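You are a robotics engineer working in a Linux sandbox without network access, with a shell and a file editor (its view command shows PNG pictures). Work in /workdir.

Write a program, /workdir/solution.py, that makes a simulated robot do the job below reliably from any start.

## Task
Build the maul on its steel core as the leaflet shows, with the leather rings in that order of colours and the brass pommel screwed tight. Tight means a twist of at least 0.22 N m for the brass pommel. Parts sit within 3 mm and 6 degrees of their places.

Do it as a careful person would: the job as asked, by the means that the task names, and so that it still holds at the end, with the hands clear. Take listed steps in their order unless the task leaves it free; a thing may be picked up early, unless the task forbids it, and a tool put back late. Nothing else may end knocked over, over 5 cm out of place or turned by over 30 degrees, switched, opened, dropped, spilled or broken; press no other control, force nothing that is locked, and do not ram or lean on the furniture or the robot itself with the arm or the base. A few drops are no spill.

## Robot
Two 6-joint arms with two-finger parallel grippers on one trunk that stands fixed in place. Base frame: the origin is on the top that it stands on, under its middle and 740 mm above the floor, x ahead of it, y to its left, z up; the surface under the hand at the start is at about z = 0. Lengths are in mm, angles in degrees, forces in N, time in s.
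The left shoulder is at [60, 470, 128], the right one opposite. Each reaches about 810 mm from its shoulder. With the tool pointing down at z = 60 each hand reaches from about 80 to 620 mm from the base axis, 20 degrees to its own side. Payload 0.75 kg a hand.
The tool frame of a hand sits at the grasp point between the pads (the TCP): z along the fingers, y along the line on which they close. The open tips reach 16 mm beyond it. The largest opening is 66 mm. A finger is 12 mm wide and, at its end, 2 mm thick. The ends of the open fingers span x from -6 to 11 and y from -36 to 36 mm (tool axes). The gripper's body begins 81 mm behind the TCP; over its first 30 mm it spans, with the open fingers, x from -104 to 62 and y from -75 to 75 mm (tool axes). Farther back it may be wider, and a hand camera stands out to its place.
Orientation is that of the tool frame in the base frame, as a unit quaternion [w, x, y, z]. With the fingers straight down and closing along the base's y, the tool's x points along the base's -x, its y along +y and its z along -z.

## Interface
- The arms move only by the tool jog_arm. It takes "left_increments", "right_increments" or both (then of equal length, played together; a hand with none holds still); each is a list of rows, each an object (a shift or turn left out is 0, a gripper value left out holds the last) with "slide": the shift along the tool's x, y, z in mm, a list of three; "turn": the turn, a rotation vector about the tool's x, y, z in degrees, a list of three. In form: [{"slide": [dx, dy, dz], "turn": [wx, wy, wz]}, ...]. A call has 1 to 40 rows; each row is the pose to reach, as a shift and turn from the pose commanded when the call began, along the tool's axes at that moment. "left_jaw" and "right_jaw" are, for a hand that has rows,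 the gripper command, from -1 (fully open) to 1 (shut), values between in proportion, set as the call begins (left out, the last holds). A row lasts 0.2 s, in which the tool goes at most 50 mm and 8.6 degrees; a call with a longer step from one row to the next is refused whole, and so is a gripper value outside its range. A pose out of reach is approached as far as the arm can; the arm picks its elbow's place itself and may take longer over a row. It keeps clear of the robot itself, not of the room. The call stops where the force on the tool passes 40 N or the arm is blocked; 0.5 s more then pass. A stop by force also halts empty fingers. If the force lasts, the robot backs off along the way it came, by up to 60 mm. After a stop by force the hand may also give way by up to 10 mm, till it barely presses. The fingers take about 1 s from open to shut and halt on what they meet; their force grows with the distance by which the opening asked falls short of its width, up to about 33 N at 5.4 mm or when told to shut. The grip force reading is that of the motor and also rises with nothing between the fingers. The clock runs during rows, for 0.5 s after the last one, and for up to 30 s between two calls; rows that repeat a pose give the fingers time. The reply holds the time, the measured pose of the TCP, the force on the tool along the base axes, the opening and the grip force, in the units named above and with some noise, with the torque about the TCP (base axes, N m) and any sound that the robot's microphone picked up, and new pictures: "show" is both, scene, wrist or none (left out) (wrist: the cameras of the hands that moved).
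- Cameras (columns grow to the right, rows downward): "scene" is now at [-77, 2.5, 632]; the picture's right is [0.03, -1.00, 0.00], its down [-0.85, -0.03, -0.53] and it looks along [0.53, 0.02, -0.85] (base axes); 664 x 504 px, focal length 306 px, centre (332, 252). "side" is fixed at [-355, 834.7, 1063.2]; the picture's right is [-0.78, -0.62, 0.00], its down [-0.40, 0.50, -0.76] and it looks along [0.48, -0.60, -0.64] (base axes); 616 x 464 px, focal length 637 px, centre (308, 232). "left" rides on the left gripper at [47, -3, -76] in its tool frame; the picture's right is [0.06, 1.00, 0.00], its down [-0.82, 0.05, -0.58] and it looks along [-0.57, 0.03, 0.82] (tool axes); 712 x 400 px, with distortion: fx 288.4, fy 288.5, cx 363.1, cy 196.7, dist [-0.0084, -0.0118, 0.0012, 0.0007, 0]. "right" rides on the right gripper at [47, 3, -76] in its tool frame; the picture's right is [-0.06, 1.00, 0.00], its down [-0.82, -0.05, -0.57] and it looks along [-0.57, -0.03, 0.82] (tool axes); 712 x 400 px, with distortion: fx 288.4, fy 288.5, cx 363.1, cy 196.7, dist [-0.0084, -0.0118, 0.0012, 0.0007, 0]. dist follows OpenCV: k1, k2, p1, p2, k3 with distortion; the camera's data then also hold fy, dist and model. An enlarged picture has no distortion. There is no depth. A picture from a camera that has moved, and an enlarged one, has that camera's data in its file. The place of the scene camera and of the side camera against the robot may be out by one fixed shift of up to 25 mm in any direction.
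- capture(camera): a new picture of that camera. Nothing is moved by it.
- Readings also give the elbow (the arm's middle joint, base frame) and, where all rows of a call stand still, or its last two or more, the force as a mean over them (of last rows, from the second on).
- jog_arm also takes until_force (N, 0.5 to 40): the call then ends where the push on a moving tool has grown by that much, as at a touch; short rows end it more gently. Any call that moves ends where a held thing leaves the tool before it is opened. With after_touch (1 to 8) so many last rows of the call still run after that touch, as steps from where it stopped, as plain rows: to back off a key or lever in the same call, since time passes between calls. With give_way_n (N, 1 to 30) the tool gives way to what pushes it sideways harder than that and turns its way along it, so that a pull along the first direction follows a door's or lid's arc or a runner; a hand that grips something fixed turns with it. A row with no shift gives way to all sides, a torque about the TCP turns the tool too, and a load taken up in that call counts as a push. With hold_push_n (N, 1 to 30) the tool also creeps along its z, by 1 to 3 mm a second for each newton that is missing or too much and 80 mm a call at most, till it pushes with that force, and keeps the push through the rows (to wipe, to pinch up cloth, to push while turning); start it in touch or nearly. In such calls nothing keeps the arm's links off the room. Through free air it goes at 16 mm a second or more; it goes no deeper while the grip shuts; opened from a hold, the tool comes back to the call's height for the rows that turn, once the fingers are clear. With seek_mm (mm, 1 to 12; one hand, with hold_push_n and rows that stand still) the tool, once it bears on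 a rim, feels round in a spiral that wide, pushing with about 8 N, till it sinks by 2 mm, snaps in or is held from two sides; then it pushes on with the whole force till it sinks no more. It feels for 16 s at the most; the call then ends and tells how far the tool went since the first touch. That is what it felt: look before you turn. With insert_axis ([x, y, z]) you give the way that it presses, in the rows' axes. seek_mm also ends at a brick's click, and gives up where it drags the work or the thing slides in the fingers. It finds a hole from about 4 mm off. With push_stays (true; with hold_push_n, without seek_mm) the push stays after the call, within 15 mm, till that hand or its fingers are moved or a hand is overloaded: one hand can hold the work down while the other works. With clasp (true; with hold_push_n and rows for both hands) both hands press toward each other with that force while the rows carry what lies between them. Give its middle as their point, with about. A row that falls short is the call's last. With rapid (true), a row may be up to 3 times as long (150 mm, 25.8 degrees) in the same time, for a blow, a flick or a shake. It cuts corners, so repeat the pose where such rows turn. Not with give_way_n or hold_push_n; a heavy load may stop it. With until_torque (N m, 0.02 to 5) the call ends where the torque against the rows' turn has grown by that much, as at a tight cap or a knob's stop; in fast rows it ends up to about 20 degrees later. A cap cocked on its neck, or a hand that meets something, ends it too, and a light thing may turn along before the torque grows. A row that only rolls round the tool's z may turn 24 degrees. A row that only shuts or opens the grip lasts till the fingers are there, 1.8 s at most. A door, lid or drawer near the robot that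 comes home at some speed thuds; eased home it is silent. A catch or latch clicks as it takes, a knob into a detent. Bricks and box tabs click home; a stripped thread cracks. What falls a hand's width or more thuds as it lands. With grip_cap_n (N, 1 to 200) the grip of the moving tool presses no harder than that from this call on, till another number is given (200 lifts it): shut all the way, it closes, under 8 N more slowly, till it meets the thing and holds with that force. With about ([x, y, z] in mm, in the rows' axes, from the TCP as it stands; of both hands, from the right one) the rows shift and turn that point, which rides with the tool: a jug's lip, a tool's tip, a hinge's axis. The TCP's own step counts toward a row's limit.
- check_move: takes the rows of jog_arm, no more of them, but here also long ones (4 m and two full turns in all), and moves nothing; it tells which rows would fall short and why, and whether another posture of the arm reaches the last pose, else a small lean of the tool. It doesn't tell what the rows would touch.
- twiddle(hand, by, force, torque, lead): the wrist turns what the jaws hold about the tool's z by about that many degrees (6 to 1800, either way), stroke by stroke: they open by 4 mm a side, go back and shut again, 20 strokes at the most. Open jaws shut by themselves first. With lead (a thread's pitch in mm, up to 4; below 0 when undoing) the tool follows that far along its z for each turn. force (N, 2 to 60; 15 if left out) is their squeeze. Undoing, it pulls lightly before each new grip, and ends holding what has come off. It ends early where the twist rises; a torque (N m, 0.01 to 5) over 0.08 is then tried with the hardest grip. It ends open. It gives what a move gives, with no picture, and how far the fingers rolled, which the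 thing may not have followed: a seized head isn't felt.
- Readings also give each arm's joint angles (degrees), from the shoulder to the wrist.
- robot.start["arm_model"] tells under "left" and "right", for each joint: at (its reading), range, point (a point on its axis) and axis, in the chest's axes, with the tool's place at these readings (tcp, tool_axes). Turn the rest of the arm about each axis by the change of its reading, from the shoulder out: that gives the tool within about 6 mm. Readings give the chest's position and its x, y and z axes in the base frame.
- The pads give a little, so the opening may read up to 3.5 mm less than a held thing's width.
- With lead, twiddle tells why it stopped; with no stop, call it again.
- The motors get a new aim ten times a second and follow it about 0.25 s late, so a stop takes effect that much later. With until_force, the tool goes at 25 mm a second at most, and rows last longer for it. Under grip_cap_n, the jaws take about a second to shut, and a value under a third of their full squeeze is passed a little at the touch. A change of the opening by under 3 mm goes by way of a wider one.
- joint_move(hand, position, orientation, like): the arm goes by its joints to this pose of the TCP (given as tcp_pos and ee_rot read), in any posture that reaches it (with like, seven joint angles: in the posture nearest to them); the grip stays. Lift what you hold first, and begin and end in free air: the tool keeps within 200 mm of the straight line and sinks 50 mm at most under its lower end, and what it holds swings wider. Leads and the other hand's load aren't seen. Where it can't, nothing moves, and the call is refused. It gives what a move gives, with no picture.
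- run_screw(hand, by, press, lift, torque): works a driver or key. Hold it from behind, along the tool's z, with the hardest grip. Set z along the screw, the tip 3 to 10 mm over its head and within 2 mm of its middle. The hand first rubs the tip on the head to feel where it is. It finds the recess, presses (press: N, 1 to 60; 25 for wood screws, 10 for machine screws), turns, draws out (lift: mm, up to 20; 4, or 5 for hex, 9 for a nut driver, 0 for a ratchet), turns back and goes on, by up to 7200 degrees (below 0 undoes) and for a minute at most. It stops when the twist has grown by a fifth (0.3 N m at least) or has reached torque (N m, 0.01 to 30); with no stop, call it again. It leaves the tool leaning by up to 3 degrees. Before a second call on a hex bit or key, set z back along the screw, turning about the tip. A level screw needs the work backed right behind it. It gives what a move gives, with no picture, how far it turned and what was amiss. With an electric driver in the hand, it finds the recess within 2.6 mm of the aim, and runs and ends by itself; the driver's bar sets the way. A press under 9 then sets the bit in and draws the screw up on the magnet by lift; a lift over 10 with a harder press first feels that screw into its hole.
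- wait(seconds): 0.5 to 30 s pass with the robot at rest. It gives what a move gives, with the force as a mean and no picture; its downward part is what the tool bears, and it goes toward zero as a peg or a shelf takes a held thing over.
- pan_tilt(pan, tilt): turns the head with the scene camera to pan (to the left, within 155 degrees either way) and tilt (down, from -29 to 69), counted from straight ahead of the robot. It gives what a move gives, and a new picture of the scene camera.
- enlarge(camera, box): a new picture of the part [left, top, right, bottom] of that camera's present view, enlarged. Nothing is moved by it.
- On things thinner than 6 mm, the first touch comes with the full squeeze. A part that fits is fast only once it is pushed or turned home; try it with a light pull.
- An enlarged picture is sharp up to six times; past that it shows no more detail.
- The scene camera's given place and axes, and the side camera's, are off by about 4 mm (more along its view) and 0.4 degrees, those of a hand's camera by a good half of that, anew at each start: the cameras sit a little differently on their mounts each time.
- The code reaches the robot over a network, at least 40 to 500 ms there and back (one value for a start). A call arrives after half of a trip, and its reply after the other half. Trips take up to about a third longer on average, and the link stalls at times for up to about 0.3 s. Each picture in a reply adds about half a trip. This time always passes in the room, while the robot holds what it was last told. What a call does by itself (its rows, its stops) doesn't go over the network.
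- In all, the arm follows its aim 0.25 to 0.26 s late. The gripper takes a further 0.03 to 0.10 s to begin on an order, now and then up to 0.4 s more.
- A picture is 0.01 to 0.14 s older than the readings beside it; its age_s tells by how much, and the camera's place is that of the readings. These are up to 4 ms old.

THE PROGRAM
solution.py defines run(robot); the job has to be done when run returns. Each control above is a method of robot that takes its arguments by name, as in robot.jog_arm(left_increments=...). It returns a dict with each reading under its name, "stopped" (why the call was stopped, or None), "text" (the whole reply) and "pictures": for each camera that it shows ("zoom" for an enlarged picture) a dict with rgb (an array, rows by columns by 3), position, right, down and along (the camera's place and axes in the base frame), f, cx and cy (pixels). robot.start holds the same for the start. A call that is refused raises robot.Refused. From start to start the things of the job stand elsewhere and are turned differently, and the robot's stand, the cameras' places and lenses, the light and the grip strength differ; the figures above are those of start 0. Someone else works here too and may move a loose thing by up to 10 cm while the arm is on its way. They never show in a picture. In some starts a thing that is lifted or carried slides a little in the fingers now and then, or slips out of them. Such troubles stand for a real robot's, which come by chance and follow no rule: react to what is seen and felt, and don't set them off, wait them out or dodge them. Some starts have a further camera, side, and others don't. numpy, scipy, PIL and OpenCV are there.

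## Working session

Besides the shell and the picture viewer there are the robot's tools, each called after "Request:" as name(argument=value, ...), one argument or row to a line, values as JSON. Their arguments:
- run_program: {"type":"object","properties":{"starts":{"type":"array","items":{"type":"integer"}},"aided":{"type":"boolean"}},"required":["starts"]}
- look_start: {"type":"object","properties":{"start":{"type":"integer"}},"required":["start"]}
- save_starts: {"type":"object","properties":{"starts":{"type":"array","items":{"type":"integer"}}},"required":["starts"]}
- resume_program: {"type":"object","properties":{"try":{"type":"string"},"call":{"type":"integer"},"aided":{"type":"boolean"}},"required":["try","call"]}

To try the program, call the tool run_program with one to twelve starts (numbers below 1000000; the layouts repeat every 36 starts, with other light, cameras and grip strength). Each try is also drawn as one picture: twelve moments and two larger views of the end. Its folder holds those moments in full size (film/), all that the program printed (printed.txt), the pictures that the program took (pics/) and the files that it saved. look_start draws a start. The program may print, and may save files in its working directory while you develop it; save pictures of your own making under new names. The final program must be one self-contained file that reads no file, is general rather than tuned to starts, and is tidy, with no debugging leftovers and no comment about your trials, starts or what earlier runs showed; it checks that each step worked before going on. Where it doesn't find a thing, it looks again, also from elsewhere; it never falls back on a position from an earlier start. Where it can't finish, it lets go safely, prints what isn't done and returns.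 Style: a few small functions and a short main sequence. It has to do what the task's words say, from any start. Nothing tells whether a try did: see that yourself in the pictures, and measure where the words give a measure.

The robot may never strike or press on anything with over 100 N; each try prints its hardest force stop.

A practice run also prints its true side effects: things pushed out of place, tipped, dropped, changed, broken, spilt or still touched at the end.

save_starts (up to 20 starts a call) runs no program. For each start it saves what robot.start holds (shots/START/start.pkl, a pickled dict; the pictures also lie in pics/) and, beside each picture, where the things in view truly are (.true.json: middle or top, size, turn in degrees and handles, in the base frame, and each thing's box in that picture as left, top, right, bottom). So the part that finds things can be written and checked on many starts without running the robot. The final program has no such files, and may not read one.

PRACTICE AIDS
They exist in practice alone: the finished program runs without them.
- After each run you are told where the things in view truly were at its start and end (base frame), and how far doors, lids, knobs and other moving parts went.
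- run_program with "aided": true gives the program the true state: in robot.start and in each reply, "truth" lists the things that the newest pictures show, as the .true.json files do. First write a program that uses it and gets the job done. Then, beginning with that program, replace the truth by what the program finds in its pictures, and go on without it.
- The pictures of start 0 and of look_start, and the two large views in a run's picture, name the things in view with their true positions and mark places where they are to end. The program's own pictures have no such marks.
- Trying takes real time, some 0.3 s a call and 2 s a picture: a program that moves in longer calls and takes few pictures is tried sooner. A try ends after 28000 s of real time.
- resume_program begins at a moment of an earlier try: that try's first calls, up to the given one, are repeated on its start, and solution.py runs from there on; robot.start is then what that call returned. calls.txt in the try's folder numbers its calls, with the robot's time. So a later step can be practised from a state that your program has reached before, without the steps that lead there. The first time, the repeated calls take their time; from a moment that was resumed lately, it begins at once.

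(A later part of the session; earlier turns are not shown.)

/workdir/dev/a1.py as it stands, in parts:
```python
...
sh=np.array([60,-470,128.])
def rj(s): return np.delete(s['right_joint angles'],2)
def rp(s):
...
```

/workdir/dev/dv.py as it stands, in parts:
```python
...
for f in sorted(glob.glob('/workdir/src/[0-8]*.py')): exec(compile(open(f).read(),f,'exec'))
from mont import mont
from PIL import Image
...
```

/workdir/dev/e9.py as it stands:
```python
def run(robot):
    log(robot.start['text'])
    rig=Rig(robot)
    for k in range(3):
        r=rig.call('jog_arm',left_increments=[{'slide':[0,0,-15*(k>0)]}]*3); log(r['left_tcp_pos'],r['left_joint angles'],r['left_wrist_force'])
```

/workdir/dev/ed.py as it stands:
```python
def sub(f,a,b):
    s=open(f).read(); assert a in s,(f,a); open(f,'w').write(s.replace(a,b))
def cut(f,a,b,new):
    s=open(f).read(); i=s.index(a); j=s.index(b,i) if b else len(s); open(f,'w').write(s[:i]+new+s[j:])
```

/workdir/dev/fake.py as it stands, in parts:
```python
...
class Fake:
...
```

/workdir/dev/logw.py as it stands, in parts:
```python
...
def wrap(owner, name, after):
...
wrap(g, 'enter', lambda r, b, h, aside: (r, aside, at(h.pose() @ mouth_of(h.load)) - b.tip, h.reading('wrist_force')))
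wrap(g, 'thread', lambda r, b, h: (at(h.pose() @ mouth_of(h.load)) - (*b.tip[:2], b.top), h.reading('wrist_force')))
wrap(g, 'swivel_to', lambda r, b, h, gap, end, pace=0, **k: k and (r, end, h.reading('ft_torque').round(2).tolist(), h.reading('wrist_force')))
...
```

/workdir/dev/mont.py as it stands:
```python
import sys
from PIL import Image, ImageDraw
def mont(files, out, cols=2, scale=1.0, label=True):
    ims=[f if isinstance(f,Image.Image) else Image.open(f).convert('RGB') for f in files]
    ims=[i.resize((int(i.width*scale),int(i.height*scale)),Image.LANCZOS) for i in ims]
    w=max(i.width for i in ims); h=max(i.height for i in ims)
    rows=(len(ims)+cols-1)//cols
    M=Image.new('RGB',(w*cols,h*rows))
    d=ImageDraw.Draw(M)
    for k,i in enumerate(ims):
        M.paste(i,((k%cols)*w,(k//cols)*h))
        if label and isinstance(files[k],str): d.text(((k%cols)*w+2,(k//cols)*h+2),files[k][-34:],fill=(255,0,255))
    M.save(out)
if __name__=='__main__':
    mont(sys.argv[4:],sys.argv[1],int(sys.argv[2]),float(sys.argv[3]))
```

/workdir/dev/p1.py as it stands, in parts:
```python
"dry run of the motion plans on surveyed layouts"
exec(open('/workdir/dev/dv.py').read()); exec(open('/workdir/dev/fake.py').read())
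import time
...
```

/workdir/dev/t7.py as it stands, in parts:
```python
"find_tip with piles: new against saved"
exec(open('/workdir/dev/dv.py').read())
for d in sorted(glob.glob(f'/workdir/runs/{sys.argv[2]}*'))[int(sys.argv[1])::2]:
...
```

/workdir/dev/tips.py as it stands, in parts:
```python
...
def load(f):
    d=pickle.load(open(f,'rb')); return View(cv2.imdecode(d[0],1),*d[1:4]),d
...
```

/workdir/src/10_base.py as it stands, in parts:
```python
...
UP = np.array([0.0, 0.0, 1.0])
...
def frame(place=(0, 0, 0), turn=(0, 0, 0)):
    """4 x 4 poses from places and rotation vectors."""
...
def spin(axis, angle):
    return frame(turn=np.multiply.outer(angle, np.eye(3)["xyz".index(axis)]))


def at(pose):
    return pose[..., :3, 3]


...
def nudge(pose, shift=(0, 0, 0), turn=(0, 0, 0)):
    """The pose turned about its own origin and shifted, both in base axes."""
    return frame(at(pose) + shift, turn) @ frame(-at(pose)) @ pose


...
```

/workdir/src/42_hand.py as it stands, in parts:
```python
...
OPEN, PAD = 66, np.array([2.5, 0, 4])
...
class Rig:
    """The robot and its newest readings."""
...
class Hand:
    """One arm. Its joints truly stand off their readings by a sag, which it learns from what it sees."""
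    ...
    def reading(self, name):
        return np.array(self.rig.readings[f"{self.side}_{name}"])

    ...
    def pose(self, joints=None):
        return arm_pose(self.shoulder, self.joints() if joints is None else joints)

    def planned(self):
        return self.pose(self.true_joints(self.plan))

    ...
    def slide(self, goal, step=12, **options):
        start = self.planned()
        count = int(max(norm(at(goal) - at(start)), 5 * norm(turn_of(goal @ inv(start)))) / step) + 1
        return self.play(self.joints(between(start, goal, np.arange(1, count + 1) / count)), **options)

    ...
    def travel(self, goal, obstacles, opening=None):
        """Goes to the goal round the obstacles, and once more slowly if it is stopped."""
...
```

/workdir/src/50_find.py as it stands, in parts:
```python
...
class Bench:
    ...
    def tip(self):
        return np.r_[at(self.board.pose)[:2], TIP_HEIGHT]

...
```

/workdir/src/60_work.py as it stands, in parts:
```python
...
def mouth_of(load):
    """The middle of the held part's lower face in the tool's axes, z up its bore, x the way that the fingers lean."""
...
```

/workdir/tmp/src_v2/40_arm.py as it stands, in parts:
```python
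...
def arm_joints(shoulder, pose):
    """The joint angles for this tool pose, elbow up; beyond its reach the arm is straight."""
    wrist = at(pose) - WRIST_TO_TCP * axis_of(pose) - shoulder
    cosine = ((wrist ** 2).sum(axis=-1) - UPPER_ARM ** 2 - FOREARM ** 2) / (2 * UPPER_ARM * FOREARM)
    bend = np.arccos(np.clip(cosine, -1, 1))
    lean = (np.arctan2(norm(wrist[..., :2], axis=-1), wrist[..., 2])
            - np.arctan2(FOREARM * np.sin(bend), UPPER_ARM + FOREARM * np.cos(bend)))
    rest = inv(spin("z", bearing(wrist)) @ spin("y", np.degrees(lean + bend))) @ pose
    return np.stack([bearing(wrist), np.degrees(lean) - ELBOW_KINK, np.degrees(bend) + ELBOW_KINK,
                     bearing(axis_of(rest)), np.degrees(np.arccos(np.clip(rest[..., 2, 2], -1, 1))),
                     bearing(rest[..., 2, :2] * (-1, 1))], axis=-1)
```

View /workdir/runs/040_start43/film.png

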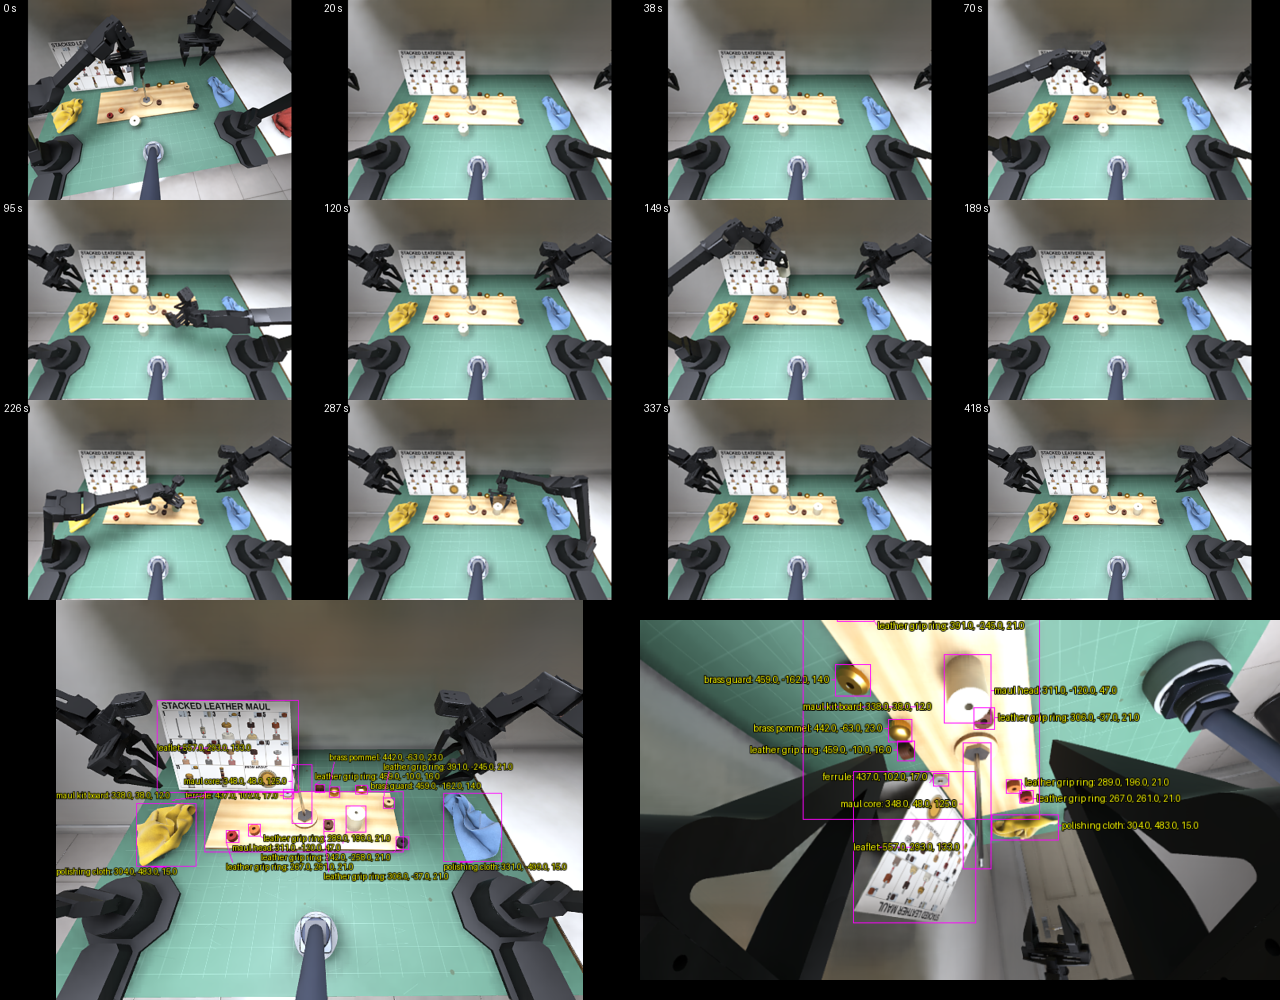

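Request:
save_starts(
  starts=[43,79,115,151,187,38,47,50,51,52,53,55,74,75,76,78,81,82,83,84],
)

```text
shots/43: start.pkl, pics/000_scene.true.json, pics/000_right.true.json, pics/000_left.true.json, pics/000_side.true.json
shots/79: start.pkl, pics/000_scene.true.json, pics/000_right.true.json, pics/000_left.true.json, pics/000_side.true.json
shots/115: start.pkl, pics/000_scene.true.json, pics/000_right.true.json, pics/000_left.true.json, pics/000_side.true.json
shots/151: start.pkl, pics/000_scene.true.json, pics/000_right.true.json, pics/000_left.true.json, pics/000_side.true.json
shots/187: start.pkl, pics/000_scene.true.json, pics/000_right.true.json, pics/000_left.true.json, pics/000_side.true.json
shots/38: start.pkl, pics/000_scene.true.json, pics/000_right.true.json, pics/000_left.true.json, pics/000_side.true.json
shots/47: start.pkl, pics/000_scene.true.json, pics/000_right.true.json, pics/000_left.true.json, pics/000_side.true.json
shots/50: start.pkl, pics/000_scene.true.json, pics/000_right.true.json, pics/000_left.true.json, pics/000_side.true.json
shots/51: start.pkl, pics/000_scene.true.json, pics/000_right.true.json, pics/000_left.true.json, pics/000_side.true.json
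shots/52: start.pkl, pics/000_scene.true.json, pics/000_right.true.json, pics/000_left.true.json, pics/000_side.true.json
shots/53: start.pkl, pics/000_scene.true.json, pics/000_right.true.json, pics/000_left.true.json, pics/000_side.true.json
shots/55: start.pkl, pics/000_scene.true.json, pics/000_right.true.json, pics/000_left.true.json, pics/000_side.true.json
shots/74: start.pkl, pics/000_scene.true.json, pics/000_right.true.json, pics/000_left.true.json, pics/000_side.true.json
shots/75: start.pkl, pics/000_scene.true.json, pics/000_right.true.json, pics/000_left.true.json, pics/000_side.true.json
shots/76: start.pkl, pics/000_scene.true.json, pics/000_right.true.json, pics/000_left.true.json, pics/000_side.true.json
shots/78: start.pkl, pics/000_scene.true.json, pics/000_right.true.json, pics/000_left.true.json, pics/000_side.true.json
shots/81: start.pkl, pics/000_scene.true.json, pics/000_right.true.json, pics/000_left.true.json, pics/000_side.true.json
shots/82: start.pkl, pics/000_scene.true.json, pics/000_right.true.json, pics/000_left.true.json, pics/000_side.true.json
shots/83: start.pkl, pics/000_scene.true.json, pics/000_right.true.json, pics/000_left.true.json, pics/000_side.true.json
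shots/84: start.pkl, pics/000_scene.true.json, pics/000_right.true.json, pics/000_left.true.json, pics/000_side.true.json
```

```bash
cd /workdir && python3 - <<'E'
import pickle,glob,json,numpy as np
for n in sorted(int(d.split('/')[-1]) for d in glob.glob('shots/*')):
    s=pickle.load(open(f'shots/{n}/start.pkl','rb'))
    c=None
    for f in glob.glob(f'shots/{n}/pics/*.true.json'):
        T=json.load(open(f)); T=T if isinstance(T,list) else list(T.values())[0]
        for t in T:
            if isinstance(t,dict) and t.get('name')=='maul core': c=t['centre']
    print(n,c and c[:2],s['left_tcp_pos'],s['right_tcp_pos'],np.round(s['left_ee_rot'],2),s['head pan, tilt'],s['left_gripper_width'])
E
head -8 runs/040_start43/calls.txt; ls shots/43/pics
```

```text
1 0.3 s enlarge
2 2.6 s jog_arm
3 7.8 s jog_arm
4 8.2 s enlarge
5 10.0 s jog_arm
6 13.5 s jog_arm
7 15.1 s pan_tilt
8 15.7 s enlarge
000_left.json
000_left.png
000_left.true.json
000_right.json
000_right.png
000_right.true.json
000_scene.json
000_scene.png
000_scene.true.json
000_side.json
000_side.png
000_side.true.jsonTraceback (most recent call last):
  File "<stdin>", line 7, in <module>
TypeError: 'float' object is not iterable
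```

```bash
cd /workdir && head -c 400 shots/43/pics/000_scene.true.json; echo; python3 - <<'E'
import pickle,glob,json,numpy as np
for n in sorted(int(d.split('/')[-1]) for d in glob.glob('shots/*')):
    s=pickle.load(open(f'shots/{n}/start.pkl','rb'))
    c=None
    for f in glob.glob(f'shots/{n}/pics/*.true.json'):
        T=json.load(open(f)); T=[v for v in T.values() if isinstance(v,list)][0]
        for t in T:
            if isinstance(t,dict) and t.get('name')=='maul core': c=t['centre']
    print(n,c and c[:2],s['left_tcp_pos'],s['right_tcp_pos'],np.round(s['left_ee_rot'],2),s['head pan, tilt'],s['left_gripper_width'])
E
```

```text
{"time_s": 0.0, "things": [{"name": "maul head", "centre": [170.0, 77.0, 40.0], "size": [54.0, 53.0, 70.0], "yaw": -175.0, "tilt": 15, "foot_top_z": [-1.0, 82.0], "box": [256, 291, 285, 319]}, {"name": "brass guard", "centre": [435.0, -187.0, 14.0], "size": [44.0, 42.0, 14.0], "yaw": -77.0, "tilt": 20, "foot_top_z": [-1.0, 29.0], "box": [355, 202, 370, 213]}, {"name": "leather grip ring", "centre"
0 [310.0, -45.0] [396.6, 470.3, 267.0] [356.3, -365.2, 271.8] [-0.  0.  1.  0.] [1.7, 57.8] 66.0
1 [310.0, -45.0] [337.5, 106.9, 269.1] [294.3, -196.8, 270.4] [-0.  0.  1.  0.] [-0.1, 59.3] 65.9
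2 [310.0, -45.0] [316.1, 161.5, 269.8] [279.1, -78.0, 269.6] [-0.  0.  1.  0.] [-16.0, 54.2] 66.0
3 [360.0, 5.0] [322.7, 146.6, 270.6] [335.1, -113.5, 269.7] [-0.  0.  1.  0.] [1.6, 56.4] 66.0
4 [360.0, -45.0] [297.4, 192.7, 270.9] [337.7, -106.9, 269.3] [-0.  0.  1.  0.] [14.1, 53.2] 66.0
5 [360.0, -45.0] [337.8, 106.4, 269.6] [311.8, -168.0, 270.5] [-0.  0.  1.  0.] [-9.0, 51.4] 66.0
6 [310.0, -45.0] [330.5, 128.0, 270.0] [257.9, -132.3, 297.2] [-0.  0.  1.  0.] [-0.3, 59.3] 65.9
7 [310.0, 5.0] [396.7, 470.9, 269.9] [293.9, -199.4, 271.1] [-0.  0.  1.  0.] [-1.3, 64.3] 66.0
8 [360.0, 5.0] [329.2, 132.3, 269.8] [338.2, -106.0, 269.9] [-0. -0.  1.  0.] [-4.6, 60.5] 65.9
9 [310.0, 55.0] [316.3, 159.5, 270.7] [324.6, -142.8, 270.0] [-0.  0.  1.  0.] [3.5, 65.0] 66.1
10 [360.0, -45.0] [287.1, 45.0, 268.7] [313.6, -277.5, 313.0] [-0.    0.    1.    0.01] [0.9, 63.1] 66.1
11 [310.0, -45.0] [339.9, 100.2, 268.6] [305.3, -179.9, 270.3] [-0.    0.    1.    0.01] [-3.3, 51.8] 66.1
12 [310.0, 55.0] [326.9, 137.1, 270.6] [328.4, -132.2, 270.4] [-0.  0.  1.  0.] [5.3, 60.7] 66.0
13 [360.0, 5.0] [284.0, 58.3, 268.9] [302.4, -185.2, 304.5] [-0.    0.    1.    0.01] [-10.2, 52.7] 66.0
14 [360.0, 55.0] [335.5, 114.9, 269.6] [316.2, -159.4, 271.0] [-0.  0.  1.  0.] [-3.0, 55.9] 66.0
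15 [360.0, 5.0] [332.5, 123.8, 269.2] [336.0, -114.2, 269.4] [-0.    0.    1.    0.01] [7.8, 60.2] 65.9
16 [360.0, 55.0] [294.4, 197.7, 294.4] [284.6, -57.9, 269.0] [-0.  0.  1.  0.] [26.6, 55.8] 66.0
17 [310.0, 55.0] [315.1, 276.2, 303.8] [288.5, -30.5, 268.3] [-0.  0.  1.  0.] [4.2, 49.9] 66.0
18 [310.0, 55.0] [339.4, 103.2, 269.7] [295.3, -195.8, 270.6] [-0.  0.  1.  0.] [3.8, 53.1] 66.0
19 [310.0, -45.0] [334.8, 117.6, 269.7] [326.1, -140.0, 269.7] [-0.  0.  1.  0.] [2.7, 56.1] 65.9
38 [310.0, -45.0] [260.0, 130.2, 297.5] [279.6, -76.4, 269.6] [-0.  0.  1.  0.] [-7.3, 51.3] 66.0
43 [310.0, 5.0] [286.8, 44.7, 268.9] [282.7, -214.3, 319.8] [-0.    0.    1.    0.01] [-8.9, 59.6] 66.0
47 [310.0, -45.0] [341.4, 96.3, 268.6] [308.6, -173.9, 301.4] [-0.    0.    1.    0.01] [-1.5, 59.3] 65.9
50 [360.0, 55.0] [324.0, 143.6, 270.3] [311.8, -167.8, 309.5] [-0.  0.  1.  0.] [-1.7, 53.8] 66.0
51 [360.0, 5.0] [328.5, 134.4, 269.4] [318.1, -157.1, 269.8] [-0.  0.  1.  0.] [2.3, 50.0] 66.0
52 [360.0, 55.0] [284.2, 212.0, 303.5] [287.9, -37.0, 269.2] [-0.  0.  1.  0.] [-0.2, 52.3] 66.0
53 [310.0, 55.0] [313.0, 278.5, 322.7] [286.8, -41.9, 268.6] [-0.  0.  1.  0.] [19.9, 54.7] 66.1
55 [310.0, -45.0] [330.7, 127.9, 269.8] [312.4, -167.5, 299.7] [-0.  0.  1.  0.] [4.7, 59.4] 66.1
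74 [310.0, -45.0] [341.4, 242.9, 270.3] [284.1, -57.4, 269.1] [-0.  0.  1.  0.] [-5.7, 63.6] 65.9
75 [360.0, 5.0] [323.0, 146.2, 270.2] [313.8, -163.4, 270.2] [-0.  0.  1.  0.] [-11.4, 63.0] 66.0
76 [360.0, -45.0] [293.5, 198.7, 271.3] [280.3, -74.6, 269.6] [-0.  0.  1.  0.] [5.0, 56.8] 66.1
78 [310.0, -45.0] [317.4, 158.2, 270.4] [311.7, -168.0, 308.0] [-0. -0.  1.  0.] [9.1, 67.4] 66.0
79 [310.0, 5.0] [279.5, 78.4, 269.3] [279.0, -219.5, 318.0] [-0.    0.    1.    0.01] [3.8, 53.6] 66.0
81 [310.0, 55.0] [313.1, 166.1, 270.8] [324.6, -142.8, 270.2] [-0.  0.  1.  0.] [3.6, 60.6] 66.0
82 [360.0, -45.0] [285.4, 52.2, 268.7] [306.8, -284.7, 334.8] [-0.    0.    1.    0.01] [0.0, 53.5] 66.1
83 [310.0, -45.0] [320.8, 150.6, 269.3] [266.2, -116.0, 306.1] [-0.  0.  1.  0.] [9.7, 53.9] 65.9
84 [310.0, 55.0] [311.1, 170.1, 270.9] [336.2, -112.4, 269.6] [-0.  0.  1.  0.] [4.6, 61.1] 65.9
115 [310.0, 5.0] [280.6, 74.2, 269.1] [323.5, -266.4, 296.7] [-0.  0.  1.  0.] [-4.4, 56.4] 65.9
151 [310.0, 5.0] [288.4, 34.0, 269.0] [304.9, -181.8, 271.1] [-0.    0.    1.    0.01] [-6.4, 59.6] 66.0
187 [310.0, 5.0] [282.9, 66.9, 269.1] [296.8, -195.3, 271.1] [-0.    0.    1.    0.01] [-11.0, 53.1] 65.9
```

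```bash
cd /workdir && cat dev/fake.py; ls runs/040_start43 | grep -v "^[dv][0-9]"; ls runs/040_start43/pics | head; python3 - <<'E'
exec(open('/workdir/dev/dv.py').read().replace('from mont import mont','')); exec(open('/workdir/dev/fake.py').read())
R=Fake(43); rig=Rig(R); hands=[Hand(rig,'left'),Hand(rig,'right')]
print(R.start['left_joint angles'],R.start['right_joint angles'],R.start['right_ee_rot'])
f=Hand.jog
def jog(s,steps,o,op):
    print(s.side,(at(s.aim@steps)).round().tolist()); return f(s,steps,o,op)
Hand.jog=jog
for hand in hands:
    hand.slide(nudge(hand.planned(), 25 * UP)); hand.travel(frame((260, 540 * hand.sign, 290)) @ spin("y", 180), [], OPEN)
E
```

```text
"an ideal arm without pictures, for dry runs"
import pickle,json
class Fake:
    class Refused(Exception): pass
    def __init__(self,n):
        self.start=st=pickle.load(open(f'/workdir/shots/{n}/start.pkl','rb'))
        th={}
        for f in sorted(glob.glob(f'/workdir/shots/{n}/pics/*.true.json'),key=lambda f:'scene' not in f):
            for t in json.load(open(f))['things']: th.setdefault((t['name'],tuple(t.get('centre',()))),t)
        st['truth']=list(th.values()); self.r=dict(st); self.t=0
        self.pose={h:toolpose(st,h) for h in('left','right')}
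    def jog_arm(self,**k):
        for h,sg in(('left',1),('right',-1)):
            if h+'_increments' in k:
                rows=k[h+'_increments']; row=rows[-1]; self.t+=.7+.2*len(rows)
                self.pose[h]=p=self.pose[h]@frame(row['slide'],row.get('turn',(0,0,0)))
                sh=np.add(self.start['chest position'],self.start['arm_model'][h]['point'][1])
                self.r[h+'_joint angles']=np.insert(arm_joints(sh,p)*(-sg,1,1,-sg,1,-sg),2,0).tolist(); self.r[h+'_tcp_pos']=at(p).tolist()
        self.r['stopped']=None; self.r['text']=''; self.r['t']=self.t
        return dict(self.r)
calls.txt
film
film.png
log.txt
pics
printed.txt
solution.py
000_left.json
000_left.png
000_right.json
000_right.png
000_scene.json
000_scene.png
000_side.json
000_side.png
001_zoom.json
001_zoom.png
[61.9, 31.8, 0.0, 35.2, 0.0, 113.8, 61.8] [49.0, -0.9, 0.0, 73.3, -0.1, 108.1, 48.9] [-0.002, -0.001, 1.0, -0.003]
left [[288.0, 42.0, 274.0], [290.0, 39.0, 255.0], [292.0, 34.0, 230.0], [295.0, 30.0, 206.0]]
left [[306.0, 44.0, 224.0], [328.0, 68.0, 235.0], [348.0, 94.0, 245.0], [365.0, 121.0, 255.0], [380.0, 149.0, 264.0], [391.0, 177.0, 273.0], [400.0, 206.0, 281.0], [407.0, 238.0, 288.0], [410.0, 272.0, 295.0], [411.0, 305.0, 301.0], [407.0, 337.0, 306.0], [401.0, 368.0, 310.0], [392.0, 397.0, 312.0], [379.0, 427.0, 314.0], [362.0, 455.0, 314.0], [343.0, 481.0, 312.0], [322.0, 503.0, 309.0], [300.0, 521.0, 304.0], [277.0, 536.0, 298.0], [265.0, 542.0, 294.0], [265.0, 542.0, 294.0]]
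right [[285.0, -211.0, 327.0], [285.0, -211.0, 335.0], [285.0, -211.0, 344.0]]
right [[290.0, -231.0, 350.0], [304.0, -260.0, 348.0], [315.0, -289.0, 345.0], [323.0, -319.0, 342.0], [328.0, -350.0, 339.0], [329.0, -383.0, 334.0], [326.0, -414.0, 329.0], [320.0, -444.0, 323.0], [308.0, -476.0, 316.0], [293.0, -505.0, 308.0], [275.0, -530.0, 299.0], [265.0, -542.0, 294.0], [265.0, -542.0, 294.0]]
```

```bash
cd /workdir && python3 - <<'E'
exec(open('dev/ed.py').read())
sub('src/40_arm.py','elbow up; beyond its reach the arm is straight.','elbow up; toward a pose beyond its reach the arm stretches out.')
sub('src/40_arm.py','np.clip(cosine, -1, 1))','np.clip(cosine, -1, 0.951))')
sub('dev/logw.py',"wrap(g, 'thread', lambda r, b, h: (at(h.pose() @ mouth_of(h.load)) - (*b.tip[:2], b.top), h.reading('wrist_force')))","wrap(g, 'thread', lambda r, b, h: (at(h.pose()) - (*b.tip[:2], b.top), h.reading('wrist_force')))")
E
python3 - <<'E'
import sys; sys.path.insert(0,'/workdir/dev')
exec(open('/workdir/dev/dv.py').read()); exec(open('/workdir/dev/fake.py').read())
print(np.degrees(np.arccos(.951))+11.23)
f=Hand.jog; P=[]
def jog(s,steps,o,op):
    P.extend(at(s.aim@steps)); return f(s,steps,o,op)
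Hand.jog=jog
for n in sorted(int(d.split('/')[-1]) for d in glob.glob('/workdir/shots/*')):
    R=Fake(n); rig=Rig(R); hands=[Hand(rig,'left'),Hand(rig,'right')]; o=[]
    for hand in hands:
        P.clear(); e=hand.reading('joint angles')[[3,5]]; p0=at(hand.aim)
        hand.slide(nudge(hand.planned(), 25 * UP)); d=P[-1]-p0; k=len(P); hand.travel(frame((260, 540 * hand.sign, 290)) @ spin("y", 180), [], OPEN)
        o+= [e,d,np.array(P)[k:,2].min().round(),np.array(P)[:,0].max().round(),'|']
    print(n,*o)
E
```

```text
29.240475910494027
0 [86.8 97.4] [ 3.8  0.  24.1] 294.0 400.0 | [90.5 97.7] [ 3.6  1.3 24.4] 294.0 360.0 |
1 [ 49.5 108. ] [ 1.8 -2.5 22.1] 294.0 397.0 | [80.6 99. ] [ 2.5  2.9 23.7] 294.0 339.0 |
2 [ 69.7 101.4] [ 2.3 -2.8 23.1] 294.0 363.0 | [ 53.1 106.6] [ 1.5  2.8 22.3] 294.0 377.0 |
3 [ 64.7 102.9] [ 2.2 -2.7 22.9] 294.0 372.0 | [ 52.7 106.7] [ 1.9  2.5 22.3] 294.0 392.0 |
4 [79.3 99.3] [ 2.4 -2.9 23.7] 294.0 342.0 | [ 49.4 108.1] [ 1.8  2.4 22.1] 294.0 397.0 |
5 [ 49.1 108.1] [ 1.8 -2.5 22.1] 294.0 397.0 | [ 71.9 100.9] [ 2.3  2.8 23.2] 294.0 358.0 |
6 [ 58.3 104.8] [ 2.1 -2.6 22.5] 294.0 383.0 | [ 65.4 106.4] [ 1.8  3.1 23.1] 294.0 346.0 |
7 [86.1 98. ] [ 3.8  0.  24.1] 294.0 401.0 | [81.2 98.8] [ 2.5  2.8 23.8] 294.0 338.0 |
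8 [ 59.6 104.4] [ 2.1 -2.6 22.6] 294.0 381.0 | [ 49.  108.2] [ 1.8  2.5 22.1] 294.0 398.0 |
9 [ 69.1 101.6] [ 2.3 -2.8 23.1] 294.0 363.0 | [ 63.6 103.2] [ 2.1  2.7 22.8] 294.0 375.0 |
10 [ 35.4 113.8] [-3.2  5.9 29.3] 294.0 396.0 | [ 79.9 106. ] [ 3.1  2.3 24.2] 294.0 328.0 |
11 [ 46.3 109.3] [ 1.8 -2.3 22. ] 294.0 402.0 | [ 75.6 100. ] [ 2.4  2.8 23.4] 294.0 351.0 |
12 [ 61.4 103.9] [ 2.2 -2.6 22.7] 294.0 377.0 | [ 59.9 104.3] [ 2.   2.7 22.6] 294.0 381.0 |
13 [ 43.8 110.2] [ 2.4 -4.4 21.9] 294.0 392.0 | [ 68.4 106.8] [ 2.4  2.8 23.4] 294.0 348.0 |
14 [ 52.8 106.8] [ 1.9 -2.5 22.3] 294.0 392.0 | [ 69.2 101.5] [ 2.2  2.8 23.1] 294.0 364.0 |
15 [ 56.4 105.6] [ 2.  -2.6 22.5] 294.0 386.0 | [ 52.6 106.8] [ 1.9  2.5 22.3] 294.0 392.0 |
16 [ 74.9 103.8] [ 2.5 -2.9 23.7] 294.0 339.0 | [ 43.3 110.4] [ 2.8  5.2 21.8] 294.0 393.0 |
17 [ 81.7 104.3] [ 3.1 -2.3 24.2] 294.0 329.0 | [ 21.6 120. ] [ -8.8 -16.8  18.7] 291.0 397.0 |
18 [ 47.5 108.8] [ 1.7 -2.4 22.1] 294.0 400.0 | [80.3 99. ] [ 2.5  2.9 23.7] 294.0 340.0 |
19 [ 53.9 106.4] [ 2.  -2.5 22.3] 294.0 390.0 | [ 62.6 103.4] [ 2.1  2.7 22.8] 294.0 376.0 |
38 [ 64.3 106.9] [ 1.8 -3.1 23.1] 294.0 348.0 | [ 52.4 106.9] [ 1.5  2.7 22.3] 294.0 378.0 |
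43 [ 35.2 113.8] [-3.2  6.  29.3] 294.0 396.0 | [ 73.3 108.1] [ 2.6  2.8 23.8] 294.0 329.0 |
47 [ 44.2 110.1] [ 2.8 -3.7 21.9] 294.0 406.0 | [ 65.5 107.1] [ 2.3  2.8 23.2] 294.0 355.0 |
50 [ 63.8 103.1] [ 2.2 -2.7 22.8] 294.0 374.0 | [ 61.1 109.4] [ 2.1  2.9 23. ] 294.0 360.0 |
51 [ 60.4 104.2] [ 2.1 -2.6 22.6] 294.0 380.0 | [ 68.3 101.8] [ 2.3  2.7 23. ] 294.0 365.0 |
52 [ 77.  104.9] [ 2.5 -2.9 23.9] 294.0 330.0 | [ 29.  116.5] [ -6.5 -12.4  21.3] 294.0 396.0 |
53 [ 77.4 108.1] [ 3.1 -2.3 24.1] 294.0 328.0 | [ 33.4 114.6] [-4.1 -7.6 28.2] 294.0 396.0 |
55 [ 58.  104.9] [ 2.1 -2.6 22.5] 294.0 384.0 | [ 64.1 107. ] [ 2.3  2.8 23.1] 294.0 359.0 |
74 [80.2 99.1] [ 2.9 -2.4 23.7] 294.0 355.0 | [ 43.2 110.4] [ 2.8  5.2 21.8] 294.0 393.0 |
75 [ 64.6 102.9] [ 2.2 -2.7 22.9] 294.0 372.0 | [ 70.5 101.3] [ 2.3  2.8 23.2] 294.0 361.0 |
76 [81.  98.9] [ 2.5 -2.9 23.8] 294.0 338.0 | [ 51.4 107.4] [ 1.5  2.7 22.2] 294.0 380.0 |
78 [ 68.7 101.7] [ 2.3 -2.7 23.1] 294.0 365.0 | [ 61.7 109. ] [ 2.3  2.7 23. ] 294.0 359.0 |
79 [ 53.  106.7] [ 1.5 -2.8 22.3] 294.0 377.0 | [ 75.4 107.4] [ 2.6  2.9 23.9] 294.0 326.0 |
81 [ 71.2 101.1] [ 2.3 -2.8 23.2] 294.0 359.0 | [ 63.5 103.1] [ 2.1  2.7 22.8] 294.0 374.0 |
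82 [ 40.  111.8] [ 2.2 -4.3 16.4] 294.0 396.0 | [ 76.  110.4] [ 3.1  2.3 24.2] 294.0 323.0 |
83 [ 66.2 102.5] [ 2.2 -2.7 22.9] 294.0 369.0 | [ 56.6 110.3] [ 1.6  3.  22.8] 294.0 357.0 |
84 [ 72.3 100.8] [ 2.3 -2.8 23.3] 294.0 357.0 | [ 51.9 107.1] [ 1.8  2.5 22.3] 294.0 394.0 |
115 [ 51.4 107.2] [ 1.6 -2.7 22.2] 294.0 379.0 | [ 80.7 103.2] [ 3.1  2.3 24. ] 294.0 337.0 |
151 [ 26.2 117.8] [-7.7 14.8 20. ] 293.0 396.0 | [76.  99.9] [ 2.4  2.8 23.5] 294.0 350.0 |
187 [ 47.7 108.7] [ 1.4 -2.6 22.1] 294.0 385.0 | [79.9 99. ] [ 2.5  2.8 23.7] 294.0 341.0 |
```

```bash
cd /workdir && cat dev/mk.sh && dev/mk.sh dev/logw.py && wc -l solution.py src/*.py && cat dev/logw.py
```

```text
#!/bin/sh
cd /workdir && cat src/*.py "$@" > solution.py && python3 -c "import solution"
  1455 solution.py
    87 src/10_base.py
   123 src/20_shapes.py
   132 src/30_view.py
    26 src/40_arm.py
   261 src/42_hand.py
   250 src/50_find.py
   420 src/60_work.py
    64 src/90_main.py
  2818 total


# ---- development logging
import re, pickle, time, sys, traceback
np.set_printoptions(precision=1, suppress=True, linewidth=220)
G = {'t': 0, 'n': 0, 'truth': [], 'pic': 0, 'cam': ''}
NAMES = {'head': 'maul head', 'leather ring': 'leather grip ring'}
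def log(*a):
    with open('log.txt', 'a') as f: print(f"{G['n']:4d} {G['t']:6.1f}", *a, file=f)
def save(view, things, text):
    im = view.rgb.copy()
    for t, col in zip(things, itertools.cycle([(255, 0, 255), (0, 255, 255), (255, 255, 0)])):
        for u, v in view.outline(t, 40)[1]:
            if 0 <= u < im.shape[1] - 1 and 0 <= v < im.shape[0] - 1: cv2.circle(im, (int(u * 16), int(v * 16)), 14, col, -1, cv2.LINE_AA, 4)
    G['pic'] += 1; text = f"{G['pic']} {text}"
    cv2.putText(im, text, (3, 22), 0, .8, (0, 0, 0), 4); cv2.putText(im, text, (3, 22), 0, .8, (255, 255, 0), 2)
    cv2.imwrite(f"d{G['pic']:03d}.jpg", im[..., ::-1])
def core():
    c = [t for t in G['truth'] if t['name'] == 'maul core']
    return f"core tilt {c[0].get('tilt')}" if c else ''
def _call(self, control, _f=Rig.call, **k):
    if control == 'joint_move': log('   PIN')
    try: r = _f(self, control, **k)
    except self.robot.Refused as e: log('   REFUSED', e); raise
    G['n'] += 1; G['t'] = r.get('t', G['t'])
    if control == 'enlarge': G['truth'] = r.get('truth') or []; G['cam'] = k['camera']
    if r.get('stopped'): log('   STOP', r['stopped'][:150], [s for s in ('left', 'right') if s + '_increments' in k])
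    for l in r.get('text', '').splitlines():
        if control != 'enlarge' and not re.match(r'(t|left_[\w ]+|right_[\w ]+|chest \w+|head pan, tilt|\w+ joints allow.*|stops so far):|stopped', l): log('   TEXT', l[:200])
    return r
Rig.call = _call
def find(view, thing, reach, tilt_doubt, _f=find):
    t0 = time.process_time(); s = _f(view, thing, reach, tilt_doubt); name = getattr(thing.shape, 'name', 'tip')
    who = sys._getframe(1).f_code.co_name + '<' + sys._getframe(2).f_code.co_name
    tr = [t for t in G['truth'] if t['name'] == NAMES.get(name, name) and 'centre' in t]; e = ''
    if tr:
        t = min(tr, key=lambda t: norm(at(s.pose) - t['centre'])); e = f"true {np.array(t['centre'])} tilt {t.get('tilt')}"
    save(view, [s], f"{G['cam']} {name} {s.score:.2f}")
    if KEEP: pickle.dump((cv2.imencode('.png', view.rgb)[1], view.pose, view.focal, view.centre, name, thing.pose, s.pose, reach, tilt_doubt, who, G['truth'], len(G['b'].stack) if 'b' in G else 0), open(f"v{G['pic']:03d}.pkl", 'wb'))
    log(f"     d{G['pic']:03d} {who} {G['cam']} {name} {s.score:.2f} exp {at(thing.pose)} off {at(s.pose) - at(thing.pose)} {tilt_between(s.pose, thing.pose):.1f}", e, core(), f'{time.process_time() - t0:.1f}s')
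    return s
def wrap(owner, name, after):
    f = owner[name] if isinstance(owner, dict) else getattr(owner, name)
    def g(*a, **k):
        try: r = f(*a, **k)
        except Setback as e: log('  SETBACK in', name, e); raise
        m = after(r, *a, **k)
        if m: log(' ', name, *m)
        return r
    owner.__setitem__(name, g) if isinstance(owner, dict) else setattr(owner, name, g)
def _survey(r, b, cam, margin):
    G['b'] = b
    return (getattr(cam, 'side', 'head'), margin, b.tip, len(b.finds), {s: (at(p.pose).round().astype(int).tolist(), round(np.degrees(np.arccos(axis_of(p.pose)[2]))), round(float(b.merit({p.shape: p}, s)), 1)) for s, p in b.loose().items()})
wrap(Bench, 'survey', _survey)
wrap(Bench, 'check_stack', lambda r, b: (r, len(b.stack), core()))
wrap(Hand, 'learn_sag', lambda r, h, *a: (h.side, h.sags[-1][0].round(), h.sags[-1][1]))
wrap(Hand, 'grip', lambda r, h, o: (h.side, o, r, h.reading('finger_force')))
wrap(Hand, 'settle', lambda r, h, goal, within, shares=0, point=PAD: (h.side, r, (carry(goal, point) - carry(h.pose(), point))[0], f'{tilt_between(goal, h.pose()):.1f}'))
def _travel(r, h, goal, *a):
    e = at(h.pose()) - at(goal); t = norm(turn_of(h.pose() @ inv(goal)))
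    return (norm(e) > 10 or t > 2) and ('OFF', h.side, e, round(t, 1))
wrap(Hand, 'travel', _travel)
g = globals()
wrap(g, 'find_fingers', lambda r, h: (h.side, r, at(h.lens_fix)))
wrap(g, 'get_set', lambda b, r: (b.tip, at(b.leaflet.pose)))
wrap(g, 'plan_grasp', lambda r, b, p: ('=====', len(b.stack), p.shape.name, r[0].side, r[0].joints(r[1]).round(), 'lean', round(np.degrees(np.arccos(abs(axis_of(r[1]) @ axis_of(p.pose)))))))
wrap(g, 'check_load', lambda r, h: (at(mouth_of(h.load)), axis_of(mouth_of(h.load)) * 57.3))
wrap(g, 'sight_over_core', lambda r, b, h: (at(mouth_of(h.load)), axis_of(mouth_of(h.load)) * 57.3, 'now', at(h.held().pose)))
wrap(g, 'sight_pommel', lambda r, b, h, gap: (round(gap, 1), '->', round(r[1], 1)))
wrap(g, 'enter', lambda r, b, h, aside: (r, aside, at(h.pose() @ mouth_of(h.load)) - b.tip, h.reading('wrist_force')))
wrap(g, 'thread', lambda r, b, h: (at(h.pose()) - (*b.tip[:2], b.top), h.reading('wrist_force')))
wrap(g, 'swivel_to', lambda r, b, h, gap, end, pace=0, **k: k and (r, end, h.reading('ft_torque').round(2).tolist(), h.reading('wrist_force')))
def yaws(h):
    if not h.rig.robot.start.get('truth'): return ''
    tr = h.rig.robot.capture(camera=h.side).get('truth') or []; G['n'] += 1
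    return [(t['name'][-7:], t.get('yaw'), t.get('tilt')) for t in tr if t['name'] in ('brass pommel', 'ferrule', 'maul core')]
wrap(g, 'stroke', lambda r, b, h, gap, sweep: (sweep < 100 or np.isinf(r)) and (sweep, r, yaws(h)))
def _post(r, b):
    global TIGHT
    h = min(b.hands, key=lambda hand: norm(b.tip - hand.shoulder))
    if POST and h.rig.robot.start.get('truth'):
        log('  POST'); TIGHT = 2
        for k in range(2): stroke(b, h, 0, 16)
wrap(g, 'screw_down', _post)
POST = True
for n in ('next_part', 'pick', 'stand_back', 'screw_down', 'standing_place'): wrap(g, n, lambda *a: ('ok',))
def run(robot, _f=run):
    t0 = time.time()
    try: _f(robot)
    except Exception: log(traceback.format_exc()); print('CRASH')
    log('END real', round(time.time() - t0), 'cpu', round(time.process_time()))
KEEP = True
```

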